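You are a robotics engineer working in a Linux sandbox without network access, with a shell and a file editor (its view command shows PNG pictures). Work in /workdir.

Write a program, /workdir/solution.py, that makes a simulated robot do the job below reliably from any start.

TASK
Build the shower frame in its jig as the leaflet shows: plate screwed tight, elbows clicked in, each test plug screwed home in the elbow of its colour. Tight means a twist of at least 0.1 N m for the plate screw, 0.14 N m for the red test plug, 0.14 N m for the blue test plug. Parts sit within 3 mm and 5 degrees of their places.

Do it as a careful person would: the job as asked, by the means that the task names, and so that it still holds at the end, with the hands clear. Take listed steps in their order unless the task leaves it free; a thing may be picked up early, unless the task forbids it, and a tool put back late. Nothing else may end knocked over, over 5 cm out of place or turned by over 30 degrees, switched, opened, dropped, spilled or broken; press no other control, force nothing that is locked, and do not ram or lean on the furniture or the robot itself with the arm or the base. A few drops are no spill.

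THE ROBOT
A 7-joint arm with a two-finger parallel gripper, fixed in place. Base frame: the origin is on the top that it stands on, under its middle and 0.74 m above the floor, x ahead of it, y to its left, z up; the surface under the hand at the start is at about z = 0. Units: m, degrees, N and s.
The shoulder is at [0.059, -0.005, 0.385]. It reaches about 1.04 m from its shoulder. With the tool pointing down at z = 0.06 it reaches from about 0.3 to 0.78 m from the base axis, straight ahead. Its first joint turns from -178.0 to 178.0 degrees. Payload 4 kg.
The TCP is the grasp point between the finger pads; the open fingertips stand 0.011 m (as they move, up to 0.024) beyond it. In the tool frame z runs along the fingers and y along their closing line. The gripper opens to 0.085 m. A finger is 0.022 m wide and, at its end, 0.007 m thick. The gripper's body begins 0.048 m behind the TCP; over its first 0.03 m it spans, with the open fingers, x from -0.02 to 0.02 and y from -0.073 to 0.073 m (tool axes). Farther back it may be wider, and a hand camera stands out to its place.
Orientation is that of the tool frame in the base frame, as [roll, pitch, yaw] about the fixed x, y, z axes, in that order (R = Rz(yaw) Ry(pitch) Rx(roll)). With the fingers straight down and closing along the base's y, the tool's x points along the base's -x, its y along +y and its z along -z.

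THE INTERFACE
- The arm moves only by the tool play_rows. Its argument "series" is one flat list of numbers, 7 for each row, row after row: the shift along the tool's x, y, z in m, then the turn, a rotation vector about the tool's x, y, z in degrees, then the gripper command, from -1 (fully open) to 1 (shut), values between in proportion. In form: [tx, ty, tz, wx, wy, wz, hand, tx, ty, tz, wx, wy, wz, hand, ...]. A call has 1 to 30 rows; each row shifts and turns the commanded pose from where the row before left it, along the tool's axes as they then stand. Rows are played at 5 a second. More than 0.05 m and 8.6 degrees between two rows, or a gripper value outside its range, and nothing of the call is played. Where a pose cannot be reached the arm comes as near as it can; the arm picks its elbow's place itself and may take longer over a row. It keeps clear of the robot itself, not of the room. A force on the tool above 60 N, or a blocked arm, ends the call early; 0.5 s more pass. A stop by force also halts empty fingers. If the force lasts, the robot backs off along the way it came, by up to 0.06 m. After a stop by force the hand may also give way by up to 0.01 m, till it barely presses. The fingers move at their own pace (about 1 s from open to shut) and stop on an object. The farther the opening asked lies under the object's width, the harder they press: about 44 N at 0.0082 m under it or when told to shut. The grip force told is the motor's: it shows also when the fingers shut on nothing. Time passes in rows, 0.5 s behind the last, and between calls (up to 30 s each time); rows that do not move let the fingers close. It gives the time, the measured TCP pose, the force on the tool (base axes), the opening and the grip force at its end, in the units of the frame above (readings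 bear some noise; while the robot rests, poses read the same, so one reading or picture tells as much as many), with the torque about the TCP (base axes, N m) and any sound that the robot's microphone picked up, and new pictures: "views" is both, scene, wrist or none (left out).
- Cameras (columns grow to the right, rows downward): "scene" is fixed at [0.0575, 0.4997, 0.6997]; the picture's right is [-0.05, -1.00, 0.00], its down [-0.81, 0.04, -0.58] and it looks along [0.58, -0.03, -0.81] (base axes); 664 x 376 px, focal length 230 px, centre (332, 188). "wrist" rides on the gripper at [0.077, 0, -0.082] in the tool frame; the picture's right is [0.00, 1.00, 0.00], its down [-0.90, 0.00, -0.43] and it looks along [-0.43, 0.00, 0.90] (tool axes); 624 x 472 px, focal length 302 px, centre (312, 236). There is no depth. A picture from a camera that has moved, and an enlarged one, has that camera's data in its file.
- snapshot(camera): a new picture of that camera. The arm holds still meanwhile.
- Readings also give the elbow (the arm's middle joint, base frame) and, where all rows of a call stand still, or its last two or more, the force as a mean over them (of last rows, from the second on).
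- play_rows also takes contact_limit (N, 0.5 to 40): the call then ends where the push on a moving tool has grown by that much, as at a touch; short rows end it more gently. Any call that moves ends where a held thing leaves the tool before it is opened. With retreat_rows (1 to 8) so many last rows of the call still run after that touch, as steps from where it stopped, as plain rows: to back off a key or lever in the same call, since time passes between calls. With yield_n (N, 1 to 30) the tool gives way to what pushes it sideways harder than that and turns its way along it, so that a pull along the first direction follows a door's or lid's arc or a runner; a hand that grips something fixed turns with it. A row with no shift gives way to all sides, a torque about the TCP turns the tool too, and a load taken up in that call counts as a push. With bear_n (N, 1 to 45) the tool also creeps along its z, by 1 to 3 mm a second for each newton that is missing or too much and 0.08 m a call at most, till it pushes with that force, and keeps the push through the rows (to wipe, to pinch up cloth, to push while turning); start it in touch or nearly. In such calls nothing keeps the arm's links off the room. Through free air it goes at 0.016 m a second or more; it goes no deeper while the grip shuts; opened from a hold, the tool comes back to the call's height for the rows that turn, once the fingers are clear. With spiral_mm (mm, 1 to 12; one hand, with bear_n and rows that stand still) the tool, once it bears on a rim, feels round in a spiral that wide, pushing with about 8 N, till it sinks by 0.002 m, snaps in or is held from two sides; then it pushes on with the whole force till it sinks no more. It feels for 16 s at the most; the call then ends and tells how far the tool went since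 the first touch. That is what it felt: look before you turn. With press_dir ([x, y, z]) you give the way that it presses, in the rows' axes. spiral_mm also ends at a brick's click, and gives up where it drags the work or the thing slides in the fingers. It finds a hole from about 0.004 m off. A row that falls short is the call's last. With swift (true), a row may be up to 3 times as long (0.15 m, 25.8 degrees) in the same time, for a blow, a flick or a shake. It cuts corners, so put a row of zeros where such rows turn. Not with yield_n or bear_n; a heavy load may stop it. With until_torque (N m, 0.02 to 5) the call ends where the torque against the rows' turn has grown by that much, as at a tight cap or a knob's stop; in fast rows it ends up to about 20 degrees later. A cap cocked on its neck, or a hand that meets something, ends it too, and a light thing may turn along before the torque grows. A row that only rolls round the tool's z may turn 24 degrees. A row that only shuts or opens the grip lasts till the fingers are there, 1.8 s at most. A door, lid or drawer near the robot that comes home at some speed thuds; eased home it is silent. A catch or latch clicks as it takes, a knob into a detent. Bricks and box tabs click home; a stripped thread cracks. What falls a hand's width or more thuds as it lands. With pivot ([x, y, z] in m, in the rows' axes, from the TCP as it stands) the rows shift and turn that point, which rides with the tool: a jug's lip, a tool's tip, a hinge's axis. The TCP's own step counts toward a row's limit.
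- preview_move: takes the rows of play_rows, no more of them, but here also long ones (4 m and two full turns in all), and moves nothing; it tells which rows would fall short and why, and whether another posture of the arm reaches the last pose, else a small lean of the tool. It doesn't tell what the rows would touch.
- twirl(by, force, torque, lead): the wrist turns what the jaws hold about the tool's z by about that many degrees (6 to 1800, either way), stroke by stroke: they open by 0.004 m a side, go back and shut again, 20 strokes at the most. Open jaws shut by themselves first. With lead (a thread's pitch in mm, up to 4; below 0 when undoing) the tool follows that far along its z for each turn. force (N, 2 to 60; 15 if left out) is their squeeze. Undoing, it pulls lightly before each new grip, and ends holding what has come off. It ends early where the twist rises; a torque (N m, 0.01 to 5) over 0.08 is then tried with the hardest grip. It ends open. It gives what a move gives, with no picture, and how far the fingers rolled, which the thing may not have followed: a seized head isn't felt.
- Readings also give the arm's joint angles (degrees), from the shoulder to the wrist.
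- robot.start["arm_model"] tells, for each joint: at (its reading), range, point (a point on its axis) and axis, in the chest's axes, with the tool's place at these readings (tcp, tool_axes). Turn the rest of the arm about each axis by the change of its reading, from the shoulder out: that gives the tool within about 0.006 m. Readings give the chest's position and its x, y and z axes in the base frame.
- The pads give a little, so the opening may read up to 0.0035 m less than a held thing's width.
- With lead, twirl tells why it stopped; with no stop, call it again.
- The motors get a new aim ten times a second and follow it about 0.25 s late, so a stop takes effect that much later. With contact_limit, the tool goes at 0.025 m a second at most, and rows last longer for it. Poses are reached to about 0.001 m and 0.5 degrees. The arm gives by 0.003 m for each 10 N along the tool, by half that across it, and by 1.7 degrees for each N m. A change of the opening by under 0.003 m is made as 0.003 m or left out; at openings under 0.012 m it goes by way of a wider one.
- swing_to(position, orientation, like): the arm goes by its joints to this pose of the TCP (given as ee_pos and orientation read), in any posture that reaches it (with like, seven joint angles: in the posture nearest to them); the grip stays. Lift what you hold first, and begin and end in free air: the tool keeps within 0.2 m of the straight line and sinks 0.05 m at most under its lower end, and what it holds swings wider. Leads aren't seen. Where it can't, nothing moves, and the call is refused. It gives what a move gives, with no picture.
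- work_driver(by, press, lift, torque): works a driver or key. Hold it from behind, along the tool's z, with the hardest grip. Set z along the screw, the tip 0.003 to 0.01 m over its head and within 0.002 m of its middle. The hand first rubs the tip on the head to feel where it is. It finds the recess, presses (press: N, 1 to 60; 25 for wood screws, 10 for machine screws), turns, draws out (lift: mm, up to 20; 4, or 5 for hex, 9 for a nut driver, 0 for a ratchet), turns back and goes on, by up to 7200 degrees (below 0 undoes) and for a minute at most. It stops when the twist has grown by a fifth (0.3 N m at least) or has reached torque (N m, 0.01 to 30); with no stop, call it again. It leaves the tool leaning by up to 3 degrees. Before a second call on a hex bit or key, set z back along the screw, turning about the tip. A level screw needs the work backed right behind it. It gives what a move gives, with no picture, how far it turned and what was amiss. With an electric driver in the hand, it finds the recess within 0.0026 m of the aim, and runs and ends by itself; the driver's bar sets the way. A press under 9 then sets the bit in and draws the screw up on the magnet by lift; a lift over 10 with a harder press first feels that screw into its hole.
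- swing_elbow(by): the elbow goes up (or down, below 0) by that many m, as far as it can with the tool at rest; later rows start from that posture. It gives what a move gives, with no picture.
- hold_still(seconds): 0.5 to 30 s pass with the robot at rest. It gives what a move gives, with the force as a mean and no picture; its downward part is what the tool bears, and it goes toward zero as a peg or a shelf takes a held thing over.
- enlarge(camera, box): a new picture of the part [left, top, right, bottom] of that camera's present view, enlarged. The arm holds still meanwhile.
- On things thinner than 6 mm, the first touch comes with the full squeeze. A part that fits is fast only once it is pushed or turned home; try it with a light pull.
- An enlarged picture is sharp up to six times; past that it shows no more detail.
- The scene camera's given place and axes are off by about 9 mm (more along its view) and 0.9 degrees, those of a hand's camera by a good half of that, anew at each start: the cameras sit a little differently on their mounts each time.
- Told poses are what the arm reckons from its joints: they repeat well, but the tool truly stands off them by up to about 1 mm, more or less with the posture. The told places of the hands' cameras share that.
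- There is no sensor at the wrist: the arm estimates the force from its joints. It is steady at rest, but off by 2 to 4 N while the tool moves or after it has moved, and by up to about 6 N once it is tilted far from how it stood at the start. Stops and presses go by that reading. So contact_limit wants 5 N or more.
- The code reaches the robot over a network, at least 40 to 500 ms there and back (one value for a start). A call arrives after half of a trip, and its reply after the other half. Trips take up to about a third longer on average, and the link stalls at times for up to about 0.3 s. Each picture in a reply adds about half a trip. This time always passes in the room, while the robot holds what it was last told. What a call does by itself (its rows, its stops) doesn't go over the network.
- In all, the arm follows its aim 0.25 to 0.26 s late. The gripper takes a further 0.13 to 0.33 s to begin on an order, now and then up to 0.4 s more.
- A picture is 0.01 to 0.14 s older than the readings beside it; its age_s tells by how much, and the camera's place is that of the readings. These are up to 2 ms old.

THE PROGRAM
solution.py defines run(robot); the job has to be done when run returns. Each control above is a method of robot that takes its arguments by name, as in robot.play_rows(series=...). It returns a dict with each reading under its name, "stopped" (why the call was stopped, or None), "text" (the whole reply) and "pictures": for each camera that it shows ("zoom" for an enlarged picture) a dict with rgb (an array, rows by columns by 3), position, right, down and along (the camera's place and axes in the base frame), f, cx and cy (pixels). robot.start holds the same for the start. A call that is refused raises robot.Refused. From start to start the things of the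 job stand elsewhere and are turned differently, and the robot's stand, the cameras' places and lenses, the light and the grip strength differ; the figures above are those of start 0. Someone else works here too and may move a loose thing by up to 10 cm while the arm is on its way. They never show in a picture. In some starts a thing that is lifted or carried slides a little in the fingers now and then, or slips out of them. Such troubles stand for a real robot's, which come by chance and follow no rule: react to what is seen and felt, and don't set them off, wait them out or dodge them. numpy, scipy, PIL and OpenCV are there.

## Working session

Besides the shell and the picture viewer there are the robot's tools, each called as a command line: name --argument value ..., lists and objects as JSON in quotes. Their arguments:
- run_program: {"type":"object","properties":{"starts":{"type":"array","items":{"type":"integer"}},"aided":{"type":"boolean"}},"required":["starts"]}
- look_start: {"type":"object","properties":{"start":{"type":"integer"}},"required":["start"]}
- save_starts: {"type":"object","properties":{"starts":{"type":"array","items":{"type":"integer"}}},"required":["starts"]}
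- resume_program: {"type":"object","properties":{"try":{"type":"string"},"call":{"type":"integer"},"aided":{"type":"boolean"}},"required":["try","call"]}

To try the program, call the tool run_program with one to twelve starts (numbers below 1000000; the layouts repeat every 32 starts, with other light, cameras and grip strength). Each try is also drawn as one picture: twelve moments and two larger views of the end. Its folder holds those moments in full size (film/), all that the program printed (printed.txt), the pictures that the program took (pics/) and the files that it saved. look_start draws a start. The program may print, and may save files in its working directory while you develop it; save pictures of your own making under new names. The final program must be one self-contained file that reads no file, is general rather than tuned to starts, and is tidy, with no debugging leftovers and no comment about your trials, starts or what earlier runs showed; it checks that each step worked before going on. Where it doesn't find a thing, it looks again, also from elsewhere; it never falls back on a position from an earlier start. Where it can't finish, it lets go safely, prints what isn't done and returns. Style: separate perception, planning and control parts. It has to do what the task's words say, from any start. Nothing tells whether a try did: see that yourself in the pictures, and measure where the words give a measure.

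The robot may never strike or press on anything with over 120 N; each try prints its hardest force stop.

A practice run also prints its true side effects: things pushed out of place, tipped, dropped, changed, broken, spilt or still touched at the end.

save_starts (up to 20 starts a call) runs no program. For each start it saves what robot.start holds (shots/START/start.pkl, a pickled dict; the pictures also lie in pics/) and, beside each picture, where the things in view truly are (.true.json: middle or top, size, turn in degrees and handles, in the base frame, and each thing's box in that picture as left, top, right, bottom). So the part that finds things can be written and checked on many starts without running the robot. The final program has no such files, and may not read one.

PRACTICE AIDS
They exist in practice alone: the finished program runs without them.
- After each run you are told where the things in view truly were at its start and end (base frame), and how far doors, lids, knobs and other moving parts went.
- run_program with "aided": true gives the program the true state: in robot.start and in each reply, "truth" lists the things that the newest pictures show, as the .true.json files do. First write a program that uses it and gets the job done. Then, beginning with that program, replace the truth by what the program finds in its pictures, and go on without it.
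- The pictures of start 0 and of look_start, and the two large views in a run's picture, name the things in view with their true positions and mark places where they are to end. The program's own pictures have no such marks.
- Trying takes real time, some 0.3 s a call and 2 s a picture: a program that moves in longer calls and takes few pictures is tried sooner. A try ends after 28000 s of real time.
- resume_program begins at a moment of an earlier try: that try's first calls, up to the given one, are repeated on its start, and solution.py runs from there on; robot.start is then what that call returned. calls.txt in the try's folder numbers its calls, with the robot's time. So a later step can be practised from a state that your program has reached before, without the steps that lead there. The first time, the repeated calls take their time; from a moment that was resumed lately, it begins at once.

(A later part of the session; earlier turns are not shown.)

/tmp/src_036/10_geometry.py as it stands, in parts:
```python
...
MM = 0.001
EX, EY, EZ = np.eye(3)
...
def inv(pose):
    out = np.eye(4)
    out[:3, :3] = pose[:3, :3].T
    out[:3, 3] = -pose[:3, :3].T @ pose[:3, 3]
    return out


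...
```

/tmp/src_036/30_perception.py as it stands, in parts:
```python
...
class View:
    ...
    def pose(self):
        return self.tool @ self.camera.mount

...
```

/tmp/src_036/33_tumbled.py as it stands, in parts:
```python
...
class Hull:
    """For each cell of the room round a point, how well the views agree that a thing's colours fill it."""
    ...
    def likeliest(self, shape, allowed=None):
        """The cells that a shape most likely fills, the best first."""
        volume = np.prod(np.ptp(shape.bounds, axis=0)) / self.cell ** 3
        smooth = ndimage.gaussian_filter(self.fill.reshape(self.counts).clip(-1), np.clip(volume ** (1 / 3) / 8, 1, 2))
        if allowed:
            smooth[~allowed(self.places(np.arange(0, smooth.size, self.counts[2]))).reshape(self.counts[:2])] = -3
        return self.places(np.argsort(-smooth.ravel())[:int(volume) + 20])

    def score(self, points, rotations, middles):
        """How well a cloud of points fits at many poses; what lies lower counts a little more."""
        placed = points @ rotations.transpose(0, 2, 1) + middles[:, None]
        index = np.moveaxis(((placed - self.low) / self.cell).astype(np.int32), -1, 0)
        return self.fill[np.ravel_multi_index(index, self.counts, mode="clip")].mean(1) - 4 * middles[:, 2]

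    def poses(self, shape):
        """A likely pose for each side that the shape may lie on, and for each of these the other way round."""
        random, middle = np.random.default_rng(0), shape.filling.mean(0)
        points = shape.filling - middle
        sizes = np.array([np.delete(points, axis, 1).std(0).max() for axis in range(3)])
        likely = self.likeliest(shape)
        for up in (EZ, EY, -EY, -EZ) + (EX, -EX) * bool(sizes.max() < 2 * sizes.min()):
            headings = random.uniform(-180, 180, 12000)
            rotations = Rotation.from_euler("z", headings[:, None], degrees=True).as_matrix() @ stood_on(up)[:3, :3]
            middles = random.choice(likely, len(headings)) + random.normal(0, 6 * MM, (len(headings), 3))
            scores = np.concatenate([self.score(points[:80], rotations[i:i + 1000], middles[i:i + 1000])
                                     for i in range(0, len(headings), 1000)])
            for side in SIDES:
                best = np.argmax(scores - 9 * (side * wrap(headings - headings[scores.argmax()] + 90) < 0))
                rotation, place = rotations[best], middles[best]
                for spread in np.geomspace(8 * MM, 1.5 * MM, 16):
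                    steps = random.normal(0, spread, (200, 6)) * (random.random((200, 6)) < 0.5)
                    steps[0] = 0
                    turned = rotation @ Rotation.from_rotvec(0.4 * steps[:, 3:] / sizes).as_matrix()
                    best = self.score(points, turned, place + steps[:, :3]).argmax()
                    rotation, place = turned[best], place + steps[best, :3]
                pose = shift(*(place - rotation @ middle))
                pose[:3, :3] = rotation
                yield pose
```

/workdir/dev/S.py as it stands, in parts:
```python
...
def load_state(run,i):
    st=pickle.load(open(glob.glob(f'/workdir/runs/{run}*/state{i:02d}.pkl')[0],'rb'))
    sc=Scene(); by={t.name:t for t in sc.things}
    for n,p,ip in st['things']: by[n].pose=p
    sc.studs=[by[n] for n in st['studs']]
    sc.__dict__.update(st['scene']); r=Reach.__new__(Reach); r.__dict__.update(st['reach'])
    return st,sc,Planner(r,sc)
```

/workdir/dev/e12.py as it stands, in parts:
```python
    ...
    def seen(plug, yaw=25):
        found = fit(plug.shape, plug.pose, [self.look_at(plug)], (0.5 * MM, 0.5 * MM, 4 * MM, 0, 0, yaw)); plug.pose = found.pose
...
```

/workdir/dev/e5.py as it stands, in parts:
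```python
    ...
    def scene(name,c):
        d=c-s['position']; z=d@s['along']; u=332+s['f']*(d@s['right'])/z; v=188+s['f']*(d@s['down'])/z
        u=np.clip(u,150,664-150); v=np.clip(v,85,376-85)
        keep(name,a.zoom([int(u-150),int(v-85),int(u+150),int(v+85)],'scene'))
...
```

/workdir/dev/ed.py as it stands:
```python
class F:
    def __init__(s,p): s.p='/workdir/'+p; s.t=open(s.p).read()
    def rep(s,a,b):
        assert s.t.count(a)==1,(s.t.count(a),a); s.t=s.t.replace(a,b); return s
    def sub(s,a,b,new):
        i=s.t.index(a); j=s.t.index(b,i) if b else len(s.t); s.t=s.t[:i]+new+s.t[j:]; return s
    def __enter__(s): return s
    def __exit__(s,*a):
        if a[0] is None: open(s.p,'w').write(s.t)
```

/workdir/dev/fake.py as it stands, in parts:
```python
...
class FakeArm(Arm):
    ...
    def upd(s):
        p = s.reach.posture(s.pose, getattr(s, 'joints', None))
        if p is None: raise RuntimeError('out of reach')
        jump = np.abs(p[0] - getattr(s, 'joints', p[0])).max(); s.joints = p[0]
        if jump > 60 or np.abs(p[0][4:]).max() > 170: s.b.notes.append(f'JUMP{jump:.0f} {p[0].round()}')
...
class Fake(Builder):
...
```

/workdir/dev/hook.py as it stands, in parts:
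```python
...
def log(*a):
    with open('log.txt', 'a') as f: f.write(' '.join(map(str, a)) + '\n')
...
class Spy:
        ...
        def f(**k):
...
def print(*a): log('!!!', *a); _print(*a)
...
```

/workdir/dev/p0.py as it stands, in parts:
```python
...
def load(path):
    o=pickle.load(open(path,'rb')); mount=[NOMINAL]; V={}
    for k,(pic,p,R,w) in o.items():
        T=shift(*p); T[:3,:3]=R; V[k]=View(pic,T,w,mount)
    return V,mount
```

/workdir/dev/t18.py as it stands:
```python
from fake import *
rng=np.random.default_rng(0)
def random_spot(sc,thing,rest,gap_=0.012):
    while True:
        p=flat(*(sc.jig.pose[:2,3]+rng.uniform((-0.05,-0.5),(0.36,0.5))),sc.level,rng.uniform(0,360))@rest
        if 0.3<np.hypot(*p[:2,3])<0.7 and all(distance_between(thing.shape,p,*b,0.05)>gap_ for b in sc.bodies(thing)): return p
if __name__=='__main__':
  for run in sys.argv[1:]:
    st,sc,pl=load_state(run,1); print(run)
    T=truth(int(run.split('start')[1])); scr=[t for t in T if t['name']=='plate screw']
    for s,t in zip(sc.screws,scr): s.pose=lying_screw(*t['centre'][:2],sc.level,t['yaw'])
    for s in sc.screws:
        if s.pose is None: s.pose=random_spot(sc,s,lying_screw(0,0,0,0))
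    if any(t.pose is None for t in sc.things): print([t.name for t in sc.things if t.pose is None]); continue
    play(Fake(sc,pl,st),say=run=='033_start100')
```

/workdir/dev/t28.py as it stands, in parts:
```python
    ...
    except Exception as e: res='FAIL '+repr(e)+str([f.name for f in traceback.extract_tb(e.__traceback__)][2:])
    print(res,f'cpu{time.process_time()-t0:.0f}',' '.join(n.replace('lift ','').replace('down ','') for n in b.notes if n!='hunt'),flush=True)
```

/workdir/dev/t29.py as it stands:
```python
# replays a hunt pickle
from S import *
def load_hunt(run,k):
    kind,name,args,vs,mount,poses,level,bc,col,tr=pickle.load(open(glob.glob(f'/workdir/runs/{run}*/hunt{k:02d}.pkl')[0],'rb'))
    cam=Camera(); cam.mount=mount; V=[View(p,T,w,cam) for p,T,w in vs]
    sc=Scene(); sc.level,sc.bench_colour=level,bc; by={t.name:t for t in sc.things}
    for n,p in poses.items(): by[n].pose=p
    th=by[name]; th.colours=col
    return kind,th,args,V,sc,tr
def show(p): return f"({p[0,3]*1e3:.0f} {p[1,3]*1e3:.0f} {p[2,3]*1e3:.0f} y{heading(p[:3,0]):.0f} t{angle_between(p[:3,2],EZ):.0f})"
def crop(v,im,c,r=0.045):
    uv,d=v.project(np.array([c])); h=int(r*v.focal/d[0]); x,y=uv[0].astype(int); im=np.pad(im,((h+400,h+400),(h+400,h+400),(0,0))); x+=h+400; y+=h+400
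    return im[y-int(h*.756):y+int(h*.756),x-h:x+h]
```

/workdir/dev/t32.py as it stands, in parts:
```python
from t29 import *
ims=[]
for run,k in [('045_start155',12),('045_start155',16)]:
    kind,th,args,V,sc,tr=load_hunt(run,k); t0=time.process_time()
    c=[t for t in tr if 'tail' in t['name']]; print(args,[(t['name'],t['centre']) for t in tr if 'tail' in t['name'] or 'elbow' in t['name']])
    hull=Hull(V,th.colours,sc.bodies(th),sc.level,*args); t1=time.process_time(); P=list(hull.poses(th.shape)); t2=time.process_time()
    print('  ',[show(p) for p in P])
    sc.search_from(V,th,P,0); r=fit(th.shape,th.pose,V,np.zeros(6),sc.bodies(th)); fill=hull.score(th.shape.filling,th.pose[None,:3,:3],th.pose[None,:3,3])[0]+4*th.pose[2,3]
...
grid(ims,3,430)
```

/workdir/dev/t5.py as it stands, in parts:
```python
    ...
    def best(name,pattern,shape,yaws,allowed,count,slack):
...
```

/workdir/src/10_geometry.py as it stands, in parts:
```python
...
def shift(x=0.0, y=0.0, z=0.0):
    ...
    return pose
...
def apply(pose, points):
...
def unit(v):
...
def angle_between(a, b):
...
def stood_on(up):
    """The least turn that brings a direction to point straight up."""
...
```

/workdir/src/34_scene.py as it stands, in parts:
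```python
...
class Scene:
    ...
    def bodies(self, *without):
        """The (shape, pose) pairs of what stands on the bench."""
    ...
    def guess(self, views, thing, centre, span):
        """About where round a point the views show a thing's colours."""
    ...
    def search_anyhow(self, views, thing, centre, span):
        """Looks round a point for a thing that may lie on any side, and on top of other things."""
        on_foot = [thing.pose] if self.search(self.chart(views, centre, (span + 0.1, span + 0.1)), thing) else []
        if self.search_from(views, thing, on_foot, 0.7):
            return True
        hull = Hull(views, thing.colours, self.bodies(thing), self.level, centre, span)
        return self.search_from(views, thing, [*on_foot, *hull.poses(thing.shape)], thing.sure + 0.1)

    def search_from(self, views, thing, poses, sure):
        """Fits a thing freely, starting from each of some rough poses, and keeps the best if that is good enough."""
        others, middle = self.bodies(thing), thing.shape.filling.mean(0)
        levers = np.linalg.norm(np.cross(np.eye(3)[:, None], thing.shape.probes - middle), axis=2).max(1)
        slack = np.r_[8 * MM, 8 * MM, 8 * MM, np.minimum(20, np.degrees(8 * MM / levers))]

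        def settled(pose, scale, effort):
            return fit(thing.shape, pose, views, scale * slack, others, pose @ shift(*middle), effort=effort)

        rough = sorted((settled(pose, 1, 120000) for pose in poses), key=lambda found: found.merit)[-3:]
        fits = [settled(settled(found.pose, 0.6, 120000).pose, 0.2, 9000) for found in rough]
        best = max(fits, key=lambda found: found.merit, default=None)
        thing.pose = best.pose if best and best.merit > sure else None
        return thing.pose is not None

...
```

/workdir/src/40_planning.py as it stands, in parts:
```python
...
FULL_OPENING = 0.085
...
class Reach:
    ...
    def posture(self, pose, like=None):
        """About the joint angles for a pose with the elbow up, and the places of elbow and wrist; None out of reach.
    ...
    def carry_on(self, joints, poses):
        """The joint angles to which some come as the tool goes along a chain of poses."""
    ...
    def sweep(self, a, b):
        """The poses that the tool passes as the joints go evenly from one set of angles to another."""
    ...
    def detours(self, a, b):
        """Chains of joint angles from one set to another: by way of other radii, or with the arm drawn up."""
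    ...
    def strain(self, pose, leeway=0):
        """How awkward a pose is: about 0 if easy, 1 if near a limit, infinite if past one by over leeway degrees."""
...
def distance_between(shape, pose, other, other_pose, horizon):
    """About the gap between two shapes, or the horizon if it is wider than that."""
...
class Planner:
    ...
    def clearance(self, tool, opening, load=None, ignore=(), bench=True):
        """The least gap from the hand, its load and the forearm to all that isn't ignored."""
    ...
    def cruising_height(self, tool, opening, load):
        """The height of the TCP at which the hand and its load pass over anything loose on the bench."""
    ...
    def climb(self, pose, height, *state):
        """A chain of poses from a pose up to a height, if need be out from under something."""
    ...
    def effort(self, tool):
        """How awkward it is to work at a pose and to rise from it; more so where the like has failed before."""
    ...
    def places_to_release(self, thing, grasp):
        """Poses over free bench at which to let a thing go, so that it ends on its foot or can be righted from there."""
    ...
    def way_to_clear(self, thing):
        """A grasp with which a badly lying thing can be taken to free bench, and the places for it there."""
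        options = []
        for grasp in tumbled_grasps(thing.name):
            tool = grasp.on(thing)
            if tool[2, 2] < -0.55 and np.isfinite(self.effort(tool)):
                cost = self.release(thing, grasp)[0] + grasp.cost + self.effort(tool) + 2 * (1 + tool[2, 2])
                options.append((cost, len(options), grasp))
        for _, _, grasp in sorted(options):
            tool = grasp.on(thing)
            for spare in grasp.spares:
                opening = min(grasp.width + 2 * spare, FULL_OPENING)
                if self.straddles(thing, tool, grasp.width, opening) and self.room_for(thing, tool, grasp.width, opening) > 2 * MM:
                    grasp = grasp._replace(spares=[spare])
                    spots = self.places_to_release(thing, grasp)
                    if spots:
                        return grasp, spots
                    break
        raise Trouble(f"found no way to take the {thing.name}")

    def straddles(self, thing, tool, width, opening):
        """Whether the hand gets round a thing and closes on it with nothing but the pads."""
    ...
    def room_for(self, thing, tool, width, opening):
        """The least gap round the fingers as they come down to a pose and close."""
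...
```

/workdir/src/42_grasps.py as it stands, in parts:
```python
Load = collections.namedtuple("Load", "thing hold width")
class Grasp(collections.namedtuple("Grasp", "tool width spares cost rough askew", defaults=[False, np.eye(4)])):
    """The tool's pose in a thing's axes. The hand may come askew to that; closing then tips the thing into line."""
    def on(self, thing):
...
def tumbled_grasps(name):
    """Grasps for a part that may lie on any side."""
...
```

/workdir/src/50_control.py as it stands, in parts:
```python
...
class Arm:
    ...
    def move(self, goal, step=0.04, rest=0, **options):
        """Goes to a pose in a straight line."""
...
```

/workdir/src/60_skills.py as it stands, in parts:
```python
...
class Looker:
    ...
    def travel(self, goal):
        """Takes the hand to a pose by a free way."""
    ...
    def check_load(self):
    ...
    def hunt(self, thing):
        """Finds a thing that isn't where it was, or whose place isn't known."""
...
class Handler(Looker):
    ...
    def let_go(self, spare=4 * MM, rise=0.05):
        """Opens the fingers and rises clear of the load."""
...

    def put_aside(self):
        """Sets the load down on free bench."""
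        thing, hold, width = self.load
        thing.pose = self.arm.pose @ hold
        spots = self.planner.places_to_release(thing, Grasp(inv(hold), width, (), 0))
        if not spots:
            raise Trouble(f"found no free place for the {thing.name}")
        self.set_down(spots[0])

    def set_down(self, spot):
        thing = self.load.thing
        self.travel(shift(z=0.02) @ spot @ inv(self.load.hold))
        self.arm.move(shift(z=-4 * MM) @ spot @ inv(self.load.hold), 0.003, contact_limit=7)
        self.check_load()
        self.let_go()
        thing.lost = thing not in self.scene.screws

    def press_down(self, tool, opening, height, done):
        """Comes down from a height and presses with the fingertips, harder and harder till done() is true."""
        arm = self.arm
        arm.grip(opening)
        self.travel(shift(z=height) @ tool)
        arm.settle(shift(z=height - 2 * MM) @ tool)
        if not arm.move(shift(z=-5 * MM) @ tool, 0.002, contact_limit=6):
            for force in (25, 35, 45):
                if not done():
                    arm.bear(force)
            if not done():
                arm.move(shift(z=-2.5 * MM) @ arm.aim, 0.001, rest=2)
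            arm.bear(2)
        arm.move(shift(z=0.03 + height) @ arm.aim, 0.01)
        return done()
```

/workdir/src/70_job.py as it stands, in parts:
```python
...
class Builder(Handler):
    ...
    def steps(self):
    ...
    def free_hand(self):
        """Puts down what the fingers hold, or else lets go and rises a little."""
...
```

View /tmp/a.png

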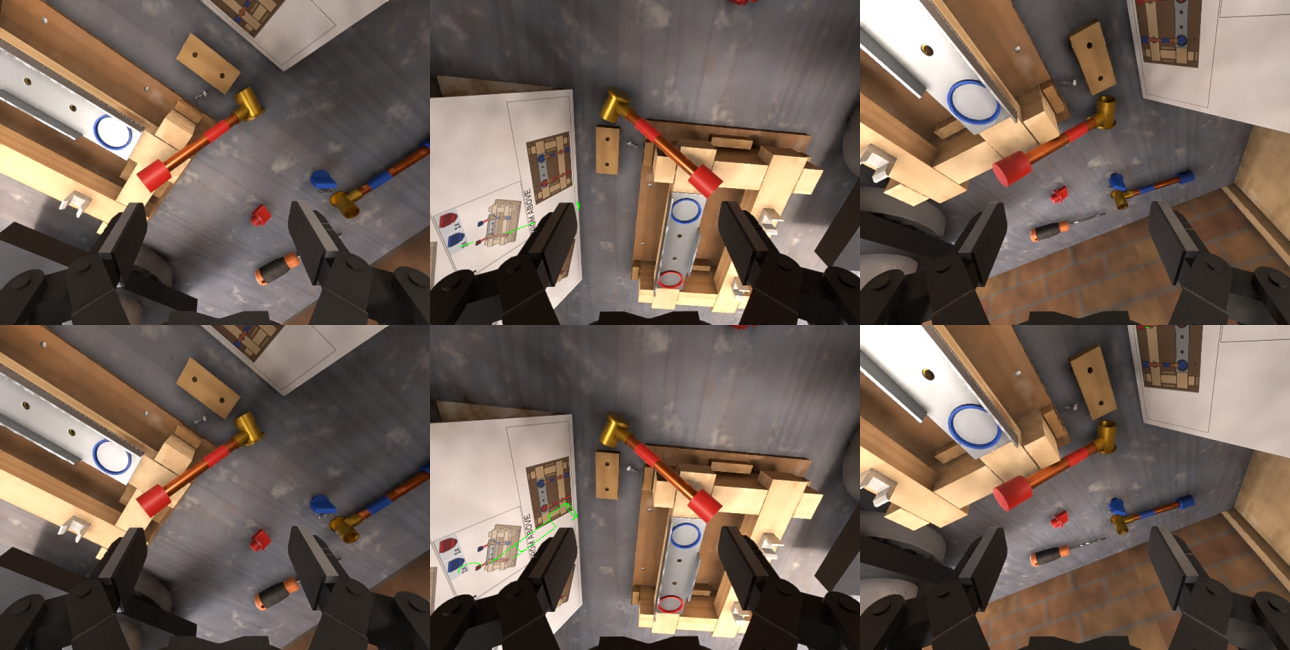

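```bash
cd /workdir/dev && cat > /tmp/e2.py <<'E'
from ed import F
with F('src/33_tumbled.py') as f:
    f.rep("self.fill.reshape(self.counts).clip(-1), np.clip", "self.fill.reshape(self.counts).clip(-0.3), np.clip")
    f.rep('''    def score(self, points, rotations, middles):
        """How well a cloud of points fits at many poses; what lies lower counts a little more."""
        placed = points @ rotations.transpose(0, 2, 1) + middles[:, None]
        index = np.moveaxis(((placed - self.low) / self.cell).astype(np.int32), -1, 0)
        return self.fill[np.ravel_multi_index(index, self.counts, mode="clip")].mean(1) - 4 * middles[:, 2]
''','''    def fill_at(self, points):
        index = np.moveaxis(((points - self.low) / self.cell).astype(np.int32), -1, 0)
        return self.fill[np.ravel_multi_index(index, self.counts, mode="clip")].mean(-1)

    def score(self, points, rotations, middles):
        """How well a cloud of points fits at many poses; what lies lower counts a little more."""
        return self.fill_at(points @ rotations.transpose(0, 2, 1) + middles[:, None]) - 4 * middles[:, 2]
''')
with F('src/34_scene.py') as f:
    f.rep('''        return self.search_from(views, thing, [*on_foot, *hull.poses(thing.shape)], thing.sure + 0.1)
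''','''        return self.search_from(views, thing, [*on_foot, *hull.poses(thing.shape)], thing.sure + 0.2,
                                lambda pose: 0.28 * hull.fill_at(apply(pose, thing.shape.filling)))
''')
    f.rep('''    def search_from(self, views, thing, poses, sure):
        """Fits a thing freely, starting from each of some rough poses, and keeps the best if that is good enough."""''',
'''    def search_from(self, views, thing, poses, sure, bonus=lambda pose: 0):
        """Fits a thing freely, starting from each of some rough poses, and keeps the best if that is good enough."""''')
    f.rep('''        best = max(fits, key=lambda found: found.merit, default=None)
        thing.pose = best.pose if best and best.merit > sure else None
''','''        merits = [found.merit + bonus(found.pose) for found in fits]
        thing.pose = fits[np.argmax(merits)].pose if fits and max(merits) > sure else None
''')
E
PYTHONPATH=. python /tmp/e2.py; cat > t31.py <<'E'
from t29 import *
import re,os
part=int(sys.argv[1]); n=0
for d in sorted(glob.glob('/workdir/runs/0[34][0-9]_*')):
    if d.split('/')[-1][-3:] not in sys.argv[2:] or not os.path.exists(d+'/log.txt'): continue
    run=d.split('/')[-1]; seen=set()
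    for kk,k in re.findall(r'(search_anyhow|guess) hunt(\d+)',open(d+'/log.txt').read()):
        n+=1
        if (int(k)+1)//2%2!=part: continue
        kind,th,args,V,sc,tr=load_hunt(run,int(k))
        T=[t for t in tr if t['name'].split()[-1] in th.name or 'tail' in t['name'] and 'elbow' in th.name]
        key=(kind,th.name,str([t['centre'] for t in T]),round(args[1],1))
        if key in seen: continue
        seen.add(key); t0=time.process_time()
        near=lambda p: min(T,key=lambda t:np.linalg.norm(np.array(t['centre'])-p),default=dict(centre=(9,9,9),tilt=0))
        if kind=='guess': p=sc.guess(V,th,*args); out=f'g{args[1]} {np.linalg.norm(near(p)["centre"]-p)*1e3:.0f}'
        elif sc.search_anyhow(V,th,*args): c=near(th.middle); out=f't{angle_between(th.pose[:3,2],EZ):.0f}/{c["tilt"]} off{np.linalg.norm(c["centre"]-th.middle)*1e3:.0f}'
        else: p=np.r_[args[0],0.02]; out=f'NONE({np.linalg.norm(near(p)["centre"]-p)*1e3:.0f})'
        print(run[-3:],k,th.name.split()[-1],out,flush=True)
E
export OMP_NUM_THREADS=1 OPENBLAS_NUM_THREADS=1; R="116 119 128 138 139 142 143 145 147 150 152 154 155 156"; time (timeout 560 python t31.py 0 $R > /tmp/o0 2>&1 &  timeout 560 python t31.py 1 $R > /tmp/o1 2>&1; wait); cat /tmp/o0 /tmp/o1 | sort | awk '{k=$1; $1=""; if(k!=p) printf "\n%s:", k; p=k; printf "%s;", $0}'
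```

```text
116: 01 plate g0.25 42; 02 plate NONE(282); 03 plate g0.7 490; 04 plate NONE(506);
119: 01 stud g0.25 20; 02 stud t90/90 off1;
128: 01 plug g0.25 10; 02 plug t115/117 off0;
138: 01 stud g0.25 17; 02 stud t90/90 off2;
139: 01 elbow g0.25 8; 02 elbow t1/1 off1; 03 plug g0.25 6; 04 plug t52/56 off1;
142: 01 noggin g0.25 12; 02 noggin NONE(65); 03 noggin g0.7 38; 04 noggin t21/21 off1; 19 plug g0.25 5; 20 plug t91/90 off1; 21 plug g0.25 5; 22 plug t2/0 off1;
143: 01 noggin g0.25 18; 02 noggin t0/0 off1; 03 plug g0.25 8; 04 plug t115/117 off1; 05 plug g0.7 9; 06 plug NONE(660);
145: 01 stud g0.25 26; 02 stud t90/90 off1; 03 stud g0.25 16; 04 stud t90/90 off1; 05 stud g0.25 26; 06 stud t90/90 off1; 07 stud g0.25 16; 08 stud t90/90 off0; 09 stud g0.25 16; 10 stud t90/90 off1; 11 stud g0.25 25; 12 stud t90/90 off0; 13 stud g0.25 16; 14 stud t90/90 off1; 15 stud g0.25 17; 16 stud t90/90 off1;
147: 01 stud g0.25 18; 02 stud t94/95 off1; 03 stand g0.25 14883; 04 stand NONE(14961); 05 noggin g0.25 51; 06 noggin t23/23 off1; 07 elbow g0.25 8; 08 elbow t120/122 off1; 09 elbow g0.25 7; 10 elbow t95/97 off0; 11 plug g0.25 4; 12 plug t179/178 off1; 13 plug g0.25 9; 14 plug t115/117 off1; 15 plug g0.25 8; 16 plug t115/117 off1; 17 plug g0.25 5; 18 plug t1/0 off1;
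150: 01 stud g0.25 20; 02 stud t90/90 off1; 03 noggin g0.25 54; 04 noggin t159/159 off1; 05 noggin g0.25 34; 06 noggin t180/180 off2; 07 noggin g0.25 88; 08 noggin t166/167 off2; 09 noggin g0.25 32; 10 noggin t1/1 off2; 11 elbow g0.25 10; 12 elbow t96/97 off1; 13 plug g0.25 6; 14 plug t115/117 off1; 15 plug g0.7 7; 16 plug NONE(578); 19 plug g0.25 8; 20 plug t115/117 off1; 21 plug g0.25 8; 22 plug t50/56 off1; 23 plug g0.25 221; 24 plug NONE(247); 25 plug g0.7 6; 26 plug NONE(662); 29 plug g0.25 10; 30 plug t115/117 off1; 31 plug g0.7 3; 32 plug NONE(662);
152: 01 stud g0.25 18; 02 stud t110/110 off2; 03 stud g0.25 22; 04 stud t90/90 off2; 05 stud g0.25 18; 06 stud t90/90 off1; 07 stud g0.25 27; 08 stud t91/90 off2; 09 stud g0.25 17; 10 stud t90/90 off1; 11 stud g0.25 18; 12 stud t90/90 off2; 13 stud g0.25 17; 14 stud t90/90 off1; 15 stud g0.25 17; 16 stud t90/90 off1; 17 stud g0.25 19; 18 stud t90/90 off2; 19 stud g0.25 17; 20 stud t90/90 off2; 21 stud g0.25 17; 22 stud t90/90 off1; 23 stud g0.25 18; 24 stud t90/90 off2; 25 stud g0.25 18; 26 stud t90/90 off2; 27 stud g0.25 17; 28 stud t90/90 off1; 31 stud g0.25 18; 32 stud t90/90 off1; 33 stud g0.25 17; 34 stud t91/90 off1; 35 stud g0.25 17; 36 stud t91/90 off2; 37 stud g0.25 17; 38 stud t90/90 off1; 39 stud g0.25 17; 40 stud t90/90 off1; 41 stud g0.25 18; 42 stud t90/90 off1; 43 stud g0.25 18; 44 stud t90/90 off1; 45 stud g0.25 17; 46 stud t90/90 off1; 47 stud g0.25 18; 48 stud t90/90 off1; 49 stud g0.25 17; 50 stud t90/90 off1;
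154: 01 stud g0.25 16; 02 stud t0/0 off0; 03 noggin g0.25 14; 04 noggin t0/0 off0; 05 elbow g0.25 17; 06 elbow t169/168 off1; 07 elbow g0.25 11; 08 elbow t175/176 off1; 09 elbow g0.25 13; 10 elbow t176/176 off1; 11 elbow g0.25 9; 12 elbow t37/37 off1; 13 plug g0.25 8; 14 plug t53/56 off0;
155: 01 stud g0.25 20; 02 stud t90/90 off1; 03 plug g0.25 3; 04 plug t41/42 off1; 05 stud g0.25 20; 06 stud t91/90 off1; 07 plug g0.25 9; 08 plug t115/117 off1; 09 noggin g0.25 17; 10 noggin t180/180 off0; 11 elbow g0.25 13; 12 elbow NONE(44); 13 elbow g0.7 62; 14 elbow NONE(812); 21 elbow g0.25 21; 23 elbow g0.7 68;
156: 01 noggin g0.25 16; 02 noggin t149/150 off1;
real	8m51.301s
user	15m51.714s
sys	0m1.772s
```

```bash
cd /workdir/dev && export OMP_NUM_THREADS=1 && python t32.py && cat > /tmp/x.py <<'E'
from t29 import *
kind,th,args,V,sc,tr=load_hunt('045_start155',12)
hull=Hull(V,th.colours,sc.bodies(th),sc.level,*args); F=hull.fill.reshape(hull.counts)
L=hull.likeliest(th.shape); print(len(L),L[:300].mean(0),L[:300].std(0),L.mean(0),L.std(0))
im=np.hstack([(F.max(2).clip(-1,1)*127+128),np.pad((F.max(0).clip(-1,1)*127+128),((0,0),(0,2))),(F.max(1).clip(-1,1)*127+128)]).astype(np.uint8)
cv2.imwrite('/tmp/b.png',cv2.resize(im,None,fx=4,fy=4,interpolation=0))
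E
PYTHONPATH=. python /tmp/x.py
```

```text
(array([0.42, 0.04]), 0.17880000000000001) [('red elbow tail', [0.413, 0.047, 0.062]), ('blue elbow tail', [0.513, -0.25, 0.02])]
   ['(464 10 1 y137 t6)', '(333 114 12 y-39 t4)', '(253 66 10 y57 t71)', '(468 -1 20 y165 t88)', '(319 58 62 y-13 t165)', '(477 35 22 y167 t79)', '(333 109 30 y-41 t101)', '(466 13 40 y141 t172)']
  best (466 -3 19 y161 t99) 0.34 -0.58 cpu 1 0 6
(array([0.42, 0.04]), 0.17880000000000001) [('red elbow tail', [0.413, 0.047, 0.062]), ('blue elbow tail', [0.513, -0.25, 0.02])]
   ['(314 52 38 y-13 t14)', '(463 11 1 y139 t8)', '(364 212 26 y-96 t80)', '(459 -1 14 y140 t92)', '(332 108 30 y-40 t106)', '(475 34 22 y167 t76)', '(311 66 48 y-13 t145)', '(356 112 38 y177 t118)']
  best (460 -0 21 y145 t102) 0.33 -0.57 cpu 1 0 5Traceback (most recent call last):
  File "/tmp/x.py", line 1, in <module>
    from t29 import *
  File "/workdir/dev/t29.py", line 2, in <module>
    from S import *
  File "/workdir/dev/S.py", line 2, in <module>
    exec(''.join(open(f).read() for f in sorted(glob.glob('/workdir/src/*.py'))))
    ~~~~^^^^^^^^^^^^^^^^^^^^^^^^^^^^^^^^^^^^^^^^^^^^^^^^^^^^^^^^^^^^^^^^^^^^^^^^^
  File "<string>", line 7, in <module>
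ModuleNotFoundError: No module named 'cv2'
```

```bash
cd /workdir/dev && export OMP_NUM_THREADS=1 && cp /tmp/x.py t33.py && python t33.py
```

```text
4475 [0.46 0.02 0.03] [0.04 0.02 0.03] [0.42 0.04 0.05] [0.05 0.03 0.04]
```

View /tmp/b.png

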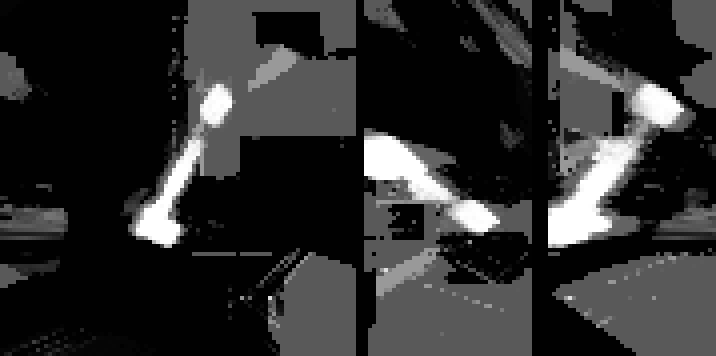

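```bash
cd /workdir/dev && cat > /tmp/e3.py <<'E'
from ed import F
with F('src/33_tumbled.py') as f:
    f.rep('''        likely = self.likeliest(shape)
        for up''','''        likely = self.likeliest(shape)
        filled = likely[np.argsort(-self.fill_at(likely[:, None]))[:len(likely) // 6]]
        length = np.linalg.eigh(np.cov(filled.T))[1][:, 2]
        inclines = Rotation.from_rotvec(random.random((12000, 1)).round() * np.cross(unit(length * (1, 1, 0) + 1e-9), length))
        for up''')
    f.rep('''            rotations = Rotation.from_euler("z", headings[:, None], degrees=True).as_matrix() @ stood_on(up)[:3, :3]
''','''            rotations = (inclines * Rotation.from_euler("z", headings[:, None], degrees=True)).as_matrix() @ stood_on(up)[:3, :3]
''')
E
cp /tmp/e3.py _e.py; python _e.py; export OMP_NUM_THREADS=1; python t32.py
```

```text
(array([0.42, 0.04]), 0.17880000000000001) [('red elbow tail', [0.413, 0.047, 0.062]), ('blue elbow tail', [0.513, -0.25, 0.02])]
   ['(336 73 97 y-27 t41)', '(464 22 6 y153 t44)', '(359 77 123 y-29 t138)', '(464 -2 16 y153 t94)', '(336 70 97 y-26 t44)', '(480 25 20 y154 t106)', '(357 72 122 y-28 t145)', '(479 11 32 y152 t144)']
  best (464 -2 18 y152 t97) 0.65 0.76 cpu 1 0 7
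(array([0.42, 0.04]), 0.17880000000000001) [('red elbow tail', [0.413, 0.047, 0.062]), ('blue elbow tail', [0.513, -0.25, 0.02])]
   ['(337 74 96 y-27 t36)', '(460 20 4 y151 t41)', '(358 76 124 y-29 t140)', '(464 -2 17 y152 t98)', '(483 24 24 y155 t113)', '(336 71 96 y-26 t39)', '(482 15 31 y154 t138)', '(360 74 122 y-28 t142)']
  best (463 -3 19 y151 t97) 0.63 0.76 cpu 1 0 7
```

```bash
cd /workdir/dev && cat > t34.py <<'E'
# goes on from a state in the fake
from t18 import *
for run in sys.argv[1:]:
    st,sc,pl=load_state(run,99); b=Fake(sc,pl,st); b.arm.swings=0; b.arm.aim=b.arm.pose=st['aim']; del b.arm.joints; b.arm.upd(); S.fit=nofit; t0=time.process_time()
    if st['load']: b.load=Load({t.name:t for t in sc.things}[st['load'][0]],*st['load'][1:]); b.arm.opening=b.load.width
    try: b.free_hand(); b.steps()[st['i']][1](); res='ok'
    except Exception as e: res='FAIL '+repr(e)+str([f.name for f in traceback.extract_tb(e.__traceback__)][2:])
    print(run,st['i'],st['load'] and st['load'][0],res,f'cpu{time.process_time()-t0:.0f}',' '.join(n.replace('lift ','').replace('down ','') for n in b.notes if n!='hunt'),flush=True)
E
export OMP_NUM_THREADS=1; (python t34.py 045_start145 045_start146 045_start152 045_start153 > /tmp/o0 2>&1 & python t34.py 045_start154 045_start156 045_start150 > /tmp/o1 2>&1; wait); cat /tmp/o0 /tmp/o1
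```

```text
045_start145 99 None FAIL IndexError('list index out of range')[] cpu0 
045_start146 99 second stud FAIL NoWay('found no free way for the hand')['put_aside', 'set_down', 'travel', 'route'] cpu5 
045_start152 99 None FAIL IndexError('list index out of range')[] cpu0 
045_start153 99 None FAIL IndexError('list index out of range')[] cpu0 
045_start154 99 None FAIL IndexError('list index out of range')[] cpu0 
045_start156 99 None FAIL IndexError('list index out of range')[] cpu0 
045_start150 99 None FAIL IndexError('list index out of range')[] cpu0 
```

```bash
cd /workdir/dev && sed -i "s/^    if st\['load'\]: b.load/    import re; st['i']=int(re.findall('=== (\\\\d+)',open(glob.glob(f'..\/runs\/{run}*\/log.txt')[0]).read())[-1])\n    if st['load']: b.load/" t34.py; export OMP_NUM_THREADS=1; (python t34.py 045_start145 045_start146 045_start152 045_start153 > /tmp/o0 2>&1 & python t34.py 045_start154 045_start156 045_start150 > /tmp/o1 2>&1; wait); cat /tmp/o0 /tmp/o1; grep '^  #' ../runs/045_start146/log.txt | tail -2 | cut -c1-200
```

```text
/workdir/dev/t34.py:5: SyntaxWarning: invalid escape sequence '\d'
  import re; st['i']=int(re.findall('=== (\d+)',open(glob.glob(f'../runs/{run}*/log.txt')[0]).read())[-1])
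045_start145 1 None ok cpu4 c0.0 e0.1 t24 >0 c0.5 e0.5
045_start146 1 second stud FAIL NoWay('found no free way for the hand')['put_aside', 'set_down', 'travel', 'route'] cpu5 
045_start152 1 None ok cpu5 c0.0 e0.0 t24 >0 c0.0 e0.0
045_start153 1 None ok cpu3 c0.0 e0.4 t24 >0 c0.5 e1.0
/workdir/dev/t34.py:5: SyntaxWarning: invalid escape sequence '\d'
  import re; st['i']=int(re.findall('=== (\d+)',open(glob.glob(f'../runs/{run}*/log.txt')[0]).read())[-1])
045_start154 15 None FAIL Trouble('found no way to take the red test plug')['fetch', 'way_to_clear'] cpu3 
045_start156 3 None FAIL Trouble('found no way to take the drilled noggin')['install', 'fetch', 'way_to_clear'] cpu2 
045_start150 17 None ok cpu3 c0.0 e0.3
  #113 play_rows 1  t311.2 [88.3, -313.2, 38.8] [179.8, 45.3, -144.9] F[-2.1, 0.2, 2.0] T[0.32, -0.08, -0.15] w74.2 g64 q[-116, 66, -11, 99, -18, 55, -20] ez0.56
  #114 play_rows 5  t312.9 [88.2, -312.6, 50.8] [179.8, 45.1, -144.9] F[-2.0, -0.7, -3.4] T[0.41, -0.17, -0.17] w74.2 g64 q[-116, 65, -11, 100, -18, 55, -21] ez0.57
```

```bash
cd /workdir/dev && cat t27.py | head -30; cat > t35.py <<'E'
from t18 import *
from t29 import show
st,sc,pl=load_state('045_start146',99); by={t.name:t for t in sc.things}; load=Load(by[st['load'][0]],*st['load'][1:]); aim=st['aim']; state=(0.074,load)
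print(pl.reach.posture(aim)[0],pl.reach.strain(aim),pl.clearance(aim,*state),pl.cruising_height(aim,*state))
for z in (0.02,0.05,0.1,0.15,0.2): p=shift(z=z)@aim; print(z,pl.reach.posture(p) and pl.reach.posture(p)[0],pl.reach.strain(p),pl.clearance(p,*state))
load.thing.pose=aim@load.hold; spots=pl.places_to_release(load.thing,Grasp(inv(load.hold),load.width,(),0))
for s in spots[:3]:
    g=shift(z=0.02)@s@inv(load.hold); h=pl.cruising_height(g,*state); print(show(s),show(g),h,pl.reach.posture(g)[0],pl.climb(g,h,*state) is not None,pl.climb(aim,h,*state) is not None)
for run,name in (('045_start154','red test plug'),('045_start156','drilled noggin')):
    st,sc,pl=load_state(run,99); t={t.name:t for t in sc.things}[name]; print(name,show(t.pose),t.middle,[(o.name,round(distance_between(t.shape,t.pose,o.shape,o.pose,0.05)*1e3)) for o in sc.things if o is not t and o.pose is not None and distance_between(t.shape,t.pose,o.shape,o.pose,0.05)<0.05])
    n=[0]*4; rooms=[]
    for g in tumbled_grasps(name):
        tool=g.on(t)
        if tool[2,2]<-0.55:
            n[0]+=1
            if np.isfinite(pl.effort(tool)):
                n[1]+=1; op=min(g.width+2*g.spares[-1],FULL_OPENING)
                if pl.straddles(t,tool,g.width,op): n[2]+=1; rooms.append(pl.room_for(t,tool,g.width,op))
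    print(n,np.sort(rooms)[-8:]*1e3)
E
python t35.py
```

```text
from S import *
from PIL import Image
def plan_view(sc,extra=(),k=700):
    im=np.full((int(1.1*k),int(1.7*k),3),255,np.uint8)
    px=lambda P: np.c_[(0.95-P[:,1])*k,(0.9-P[:,0])*k].round().astype(np.int32)
    for sh,p,c in [(*b,(120,120,120)) for b in sc.bodies()]+list(extra):
        for cs in sh.corners: cv2.polylines(im,[cv2.convexHull(px(apply(p,cs)))],True,c,1)
    cv2.polylines(im,[px(apply(sc.jig.pose,[(-.4,-.66,0),(.41,-.66,0),(.41,.66,0),(-.4,.66,0)]))],True,(255,0,0),1)
    for r in (0.33,0.54): cv2.circle(im,px(np.array([[0.059,0]]))[0],int(r*k),(0,0,255),1)
    return im
if __name__=='__main__':
    st,sc,pl=load_state('039_start138',99)
    a=plan_view(sc,k=420); b=np.array(Image.open('/workdir/runs/039_start138/film/'+sorted(__import__('os').listdir('/workdir/runs/039_start138/film'))[-1]).convert('RGB'))
    b=cv2.resize(b,(int(b.shape[1]*a.shape[0]/b.shape[0]),a.shape[0])); Image.fromarray(np.hstack([a,b])).save('/tmp/a.png')
[-108.92   63.69    0.    100.13  -28.96   58.92  -11.02] 0.7603072947351635 0.004835002000992683 0.12476602010700319
0.02 [-108.92   61.04    0.    101.06  -28.48   60.43  -11.98] 0.7654556417307404 0.004835002000992683
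0.05 [-108.92   57.11    0.    102.12  -27.75   62.96  -13.52] 0.7745587485916681 0.004835002000992683
0.1 [-108.92   50.71    0.    103.02  -26.6    67.85  -16.28] 0.7939536515555479 0.004835002000992683
0.15 [-108.92   44.62    0.    102.81  -25.63   73.51  -19.22] 0.819629628406018 0.004835002000992683
0.2 [-108.92   38.99    0.    101.49  -24.92   79.8   -22.27] 0.8529310491383456 0.004835002000992683
(168 -323 1 y138 t0) (181 -308 88 y-132 t135) 0.15294383730900318 [-28.69  56.15   0.   132.31 -94.39 -43.36 -12.16] True True
(119 -292 1 y131 t0) (134 -279 88 y-139 t135) 0.15294383730900318 [-29.74  57.28   0.   137.48 -93.55 -41.71 -21.32] True True
(119 -293 1 y101 t0) (139 -289 88 y-169 t135) 0.15294383730900318 [ -40.23   55.89    0.    117.92 -133.04  -48.71    6.33] True True
red test plug (524 -162 6 y-88 t53) [ 0.51 -0.16  0.02] [('leaflet', 11), ('screw stand', 1)]
[264, 217, 165, 0] [-4.92 -4.92 -4.12 -3.7  -3.31 -1.08 -1.08  1.28]
drilled noggin (538 238 39 y-90 t149) [0.53 0.24 0.03] [('leaflet', -2), ('clip noggin', 13), ('screw stand', 38), ('mixer plate', 0)]
[126, 86, 71, 0] [-45.72 -45.72 -45.46 -45.46 -45.38 -45.38 -45.3  -45.3 ]
```

```bash
cd /workdir/runs && for d in 0[2-3][0-9]_start*; do [ -f $d/log.txt ] || continue; grep -q DROP $d/log.txt && continue; n=$(grep -c '^===' $d/log.txt); [ $n -lt 12 ] && continue; echo -n "${d:1:2}/${d:9}:"; awk '/has left the fingers/{s=$0; sub(/.*: the /,"",s); sub(/ has left.*/,"",s); n=split(s,a," "); printf " %s", a[n]; on=1} on&&/^ found/{t=$0; sub(/.* t/,"",t); sub(/\).*/,"",t); printf "(t%d z%d)", t, $NF; on=0}' $d/log.txt; echo -n "; "; done | sed 's/[0-9]*\/[0-9]*:; /. /g'
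```

```text
. 33/103: elbow(t0 z0); 33/107: elbow(t0 z0); . . 34/113: noggin(t0 z16); . . 36/117: noggin(t0 z16); . 36/120: noggin(t0 z16); . . . . . . 36/127: stud(t0 z46); . . . . . . . . . . . 
```

```bash
cd /workdir/dev && cat > t35.py <<'E'
from t18 import *
from t29 import show
st,sc,pl=load_state('045_start146',99); by={t.name:t for t in sc.things}; load=Load(by[st['load'][0]],*st['load'][1:]); aim=st['aim']; state=(0.074,load); R=pl.reach
load.thing.pose=aim@load.hold; spots=pl.places_to_release(load.thing,Grasp(inv(load.hold),load.width,(),0))
g=shift(z=0.02)@spots[0]@inv(load.hold); j=R.posture(aim)[0]
for rise in (0.02,0.1):
    up,down=pl.climb(aim,0.153+rise,*state),pl.climb(g,0.153+rise,*state); ends=R.carry_on(j,up),R.carry_on(R.posture(g)[0],down); print(*ends)
    for stops in [ends,*R.detours(*ends)]:
        arc=sum([R.sweep(a,b) for a,b in zip(stops,stops[1:])],[]); c=[pl.clearance(p,*state) for p in arc]; h=[p[2,3]-pl.cruising_height(p,*state) for p in arc]
        print(f'  room {min(c)*1e3:.0f} at {np.argmin(c)}/{len(c)} sag {min(h)*1e3:.0f} at {np.argmin(h)}')
E
python t35.py
```

```text
[-108.92   48.      0.    103.06  -26.15   70.23  -17.55] [ -28.69   40.22    0.    134.04 -108.53  -46.22    7.65]
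  room -14 at 43/74 sag -99 at 43
  room -131 at 50/102 sag -92 at 61
  room -22 at 7/81 sag -100 at 48
  room -240 at 66/127 sag -72 at 78
  room -55 at 60/96 sag 17 at 90
  room -64 at 64/104 sag 20 at 103
  room -48 at 69/112 sag 20 at 111
[-108.92   38.79    0.    101.42  -24.9    80.04  -22.38] [ -28.69   25.77    0.    131.74 -121.47  -53.39   27.55]
  room -57 at 40/83 sag -4 at 47
  room -171 at 56/110 sag 16 at 66
  room -76 at 44/92 sag -2 at 54
  room -267 at 71/133 sag 42 at 90
  room -44 at 61/97 sag 50 at 33
  room -55 at 65/105 sag 88 at 94
  room -42 at 70/113 sag 97 at 108
```

```bash
cd /workdir/dev && cat > _e.py <<'E'
from ed import F
with F('src/60_skills.py') as f:
    f.sub('    def put_aside(self):','    def press_down(','''    def put_aside(self):
        """Sets the load down on free bench or, if there is no way there, on what lies under it."""
        thing, hold, width = self.load
        thing.pose = self.arm.pose @ hold
        for spot in self.planner.places_to_release(thing, Grasp(inv(hold), width, (), 0)):
            with contextlib.suppress(NoWay):
                return self.set_down(spot)
        self.sink()
        self.planner.failed.append(thing.pose @ inv(hold))

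    def set_down(self, spot):
        self.travel(shift(z=0.02) @ spot @ inv(self.load.hold))
        self.sink()

    def sink(self):
        """Lowers the load till it touches, and lets it go."""
        arm, (thing, hold, _) = self.arm, self.load
        height = apply(arm.aim @ hold, thing.shape.probes)[:, 2].min() - self.scene.level
        arm.move(shift(z=-height - 4 * MM) @ arm.aim, 0.003, contact_limit=7)
        self.check_load()
        self.let_go()
        thing.lost = thing not in self.scene.screws

''')
with F('src/40_planning.py') as f:
    f.rep('''        for _, _, grasp in sorted(options):
            tool = grasp.on(thing)
            for spare in grasp.spares:''','''        for room, (_, _, grasp) in itertools.product((2.5 * MM, 0.7 * MM), sorted(options)):
            tool = grasp.on(thing)
            for spare in grasp.spares:''')
    f.rep("self.room_for(thing, tool, grasp.width, opening) > 2 * MM:","self.room_for(thing, tool, grasp.width, opening) > room:")
E
python _e.py; grep -n "def set_down" -A12 fake.py | head -3; export OMP_NUM_THREADS=1; (timeout 550 python t28.py 11 25 > /tmp/o0 2>&1 & timeout 550 python t28.py 12 25 > /tmp/o1 2>&1; wait); cat /tmp/o0 /tmp/o1 | cut -c10-200 | sed 's/c[0-9.]* e\([0-9.]*\)/e\1/g; s/  */ /g'
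```

```text
37:    def set_down(s, spot):
38-        t = s.load.thing; s.travel(shift(z=0.02) @ spot @ inv(s.load.hold)); s.arm.move(spot @ inv(s.load.hold)); s.let_go(); s.notes.append(f'down t{angle_between(t.pose[:3,2],EZ):.0f}')
39-        if t not in s.scene.screws:
145 stud t90 [ 603. -204.] ok cpu16 e1.0 t12 >0 e0.0
145 noggin t90 [ 620. -221.] FAIL NoWay('found no free way for the hand')['install', 'fetch', 'set_down', 'travel', 'route'] cpu9 e0.0
135 plate t180 [ 648. -245.] ok cpu11 e0.2 t78 >0 e0.0
154 elbow t176 [533. 216.] ok cpu6 e0.1 t69 >0 e0.0
128 plug t90 [474. 479.] ok cpu7 e0.2
151 stud t90 [ 451. -249.] ok cpu4 e0.4 t0 >0 e0.3
120 noggin t90 [431. 342.] ok cpu4 e0.0 t42 >0 e0.0
139 plate t180 [ 648. -171.] FAIL NoWay('found no free way for the hand')['install', 'fetch', 'set_down', 'travel', 'route'] cpu4 e0.0
119 elbow t97 [ 523. -218.] ok cpu8 e0.1 t31 >0 e0.0
132 plug t91 [ 273. -207.] ok cpu4 e0.3 t17 >0 e0.0
117 stud t90 [324. 452.] ok cpu4 e0.4 t12 >0 e0.0
101 noggin t90 [ 647. -172.] FAIL NoWay('found no free way for the hand')['install', 'fetch', 'set_down', 'travel', 'route'] cpu3 e0.0
154 plate t180 [256. 393.] ok cpu4 e0.1 t78 >0 e0.0
103 elbow t97 [ 643. -124.] ok cpu7 e0.3 t30 >0 e0.0
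131 plug t119 [484. 451.] ok cpu8 e0.3 t57 >66 e0.0 t12 >0 e0.0
119 stud t90 [ 645. -300.] FAIL NoWay('found no free way for the hand')['fit_stud', 'install', 'fetch', 'set_down', 'travel', 'route'] cpu3 e0.0
134 noggin t90 [ 616. -122.] ok cpu5 e0.0 t42 >0 e0.7
123 plate t180 [252. 574.] ok cpu4 e0.0 t78 >0 e0.4
120 elbow t45 [491. 297.] ok cpu2 e0.3
100 plug t180 [468. 207.] ok cpu10 e0.1 t102 >90 e0.0 t12 >0 e0.0
102 stud t90 [ 634. -144.] ok cpu13 e0.0 t24 >0 e0.0
121 noggin t90 [ 481. -201.] ok cpu5 e0.0 t42 >0 e0.0
137 plate t180 [389. 546.] ok cpu4 e0.2 t78 >0 e0.0
133 elbow t97 [ 362. -140.] ok cpu5 e0.0 t30 >0 e0.0
141 plug t66 [544. -97.] ok cpu12 e0.0 t0 >0 e0.0
134 stud t90 [ 614. -176.] ok cpu9 e0.0 t0 >0 e0.0
119 noggin t180 [ 627. -295.] FAIL NoWay('found no free way for the hand')['install', 'fetch', 'pick', 'approach', 'travel', 'route'] cpu17 e0.2 t84 >90
134 plate t90 [320. 22.] ok cpu3 e0.0 t60 >0 e0.5
140 elbow t45 [605. 465.] ok cpu5 e0.0 t12 >0 e2.2
122 plug t119 [ 389. -252.] ok cpu16 e0.0 t57 >66 e0.0
106 stud t180 [ 502. -199.] ok cpu10 e0.0 t96 >90 e1.0
130 noggin t90 [ 446. -348.] ok cpu5 e0.0 t42 >0 e0.0
109 plate t90 [486. 424.] ok cpu3 e0.0 t60 >0 e0.0
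145 elbow t97 [411. 621.] ok cpu4 e0.2 t32 >0 e0.6
144 plug t119 [ 378. -156.] ok cpu8 e0.0 t57 >66 e0.0
131 stud t180 [ 646. -255.] FAIL NoWay('found no free way for the hand')['fit_stud', 'install', 'fetch', 'set_down', 'travel', 'route'] cpu9 e2.1
125 noggin t90 [465. 524.] ok cpu4 e0.0 t42 >0 e0.0
149 plate t180 [419. 320.] ok cpu3 e0.1 t78 >0 e0.0
129 elbow t97 [364. 484.] ok cpu5 e0.0 t32 >0 e0.0
146 plug t90 [ 411. -128.] ok cpu4 e0.0 t0 >0 e0.0
103 stud t90 [ 390. -249.] ok cpu3 e0.0 t12 >0 e0.0
139 noggin t180 [282. 605.] FAIL NoWay('found no free way for the hand')['install', 'line_up', 'travel', 'route'] cpu7 e1.0 t75 >0 e0.0
131 plate t180 [343. 520.] ok cpu4 e0.2 t78 >0 e0.1
147 elbow t97 [ 415. -217.] ok cpu5 e0.2 t30 >0 e0.5
109 plug t66 [284. -68.] ok cpu5 e0.7 t21 >0 e0.1
123 stud t180 [554. -53.] ok cpu8 e0.0 t96 >90 e1.2
109 noggin t90 [254. 546.] ok cpu4 e0.0 t42 >0 e0.0
149 plate t90 [605. 308.] ok cpu3 e0.0 t60 >0 e0.0
130 elbow t97 [ 340. -268.] ok cpu4 e0.0 t30 >0 e0.0
138 plug t66 [ 404. -120.] ok cpu6 e0.0 t0 >0 e0.0
```

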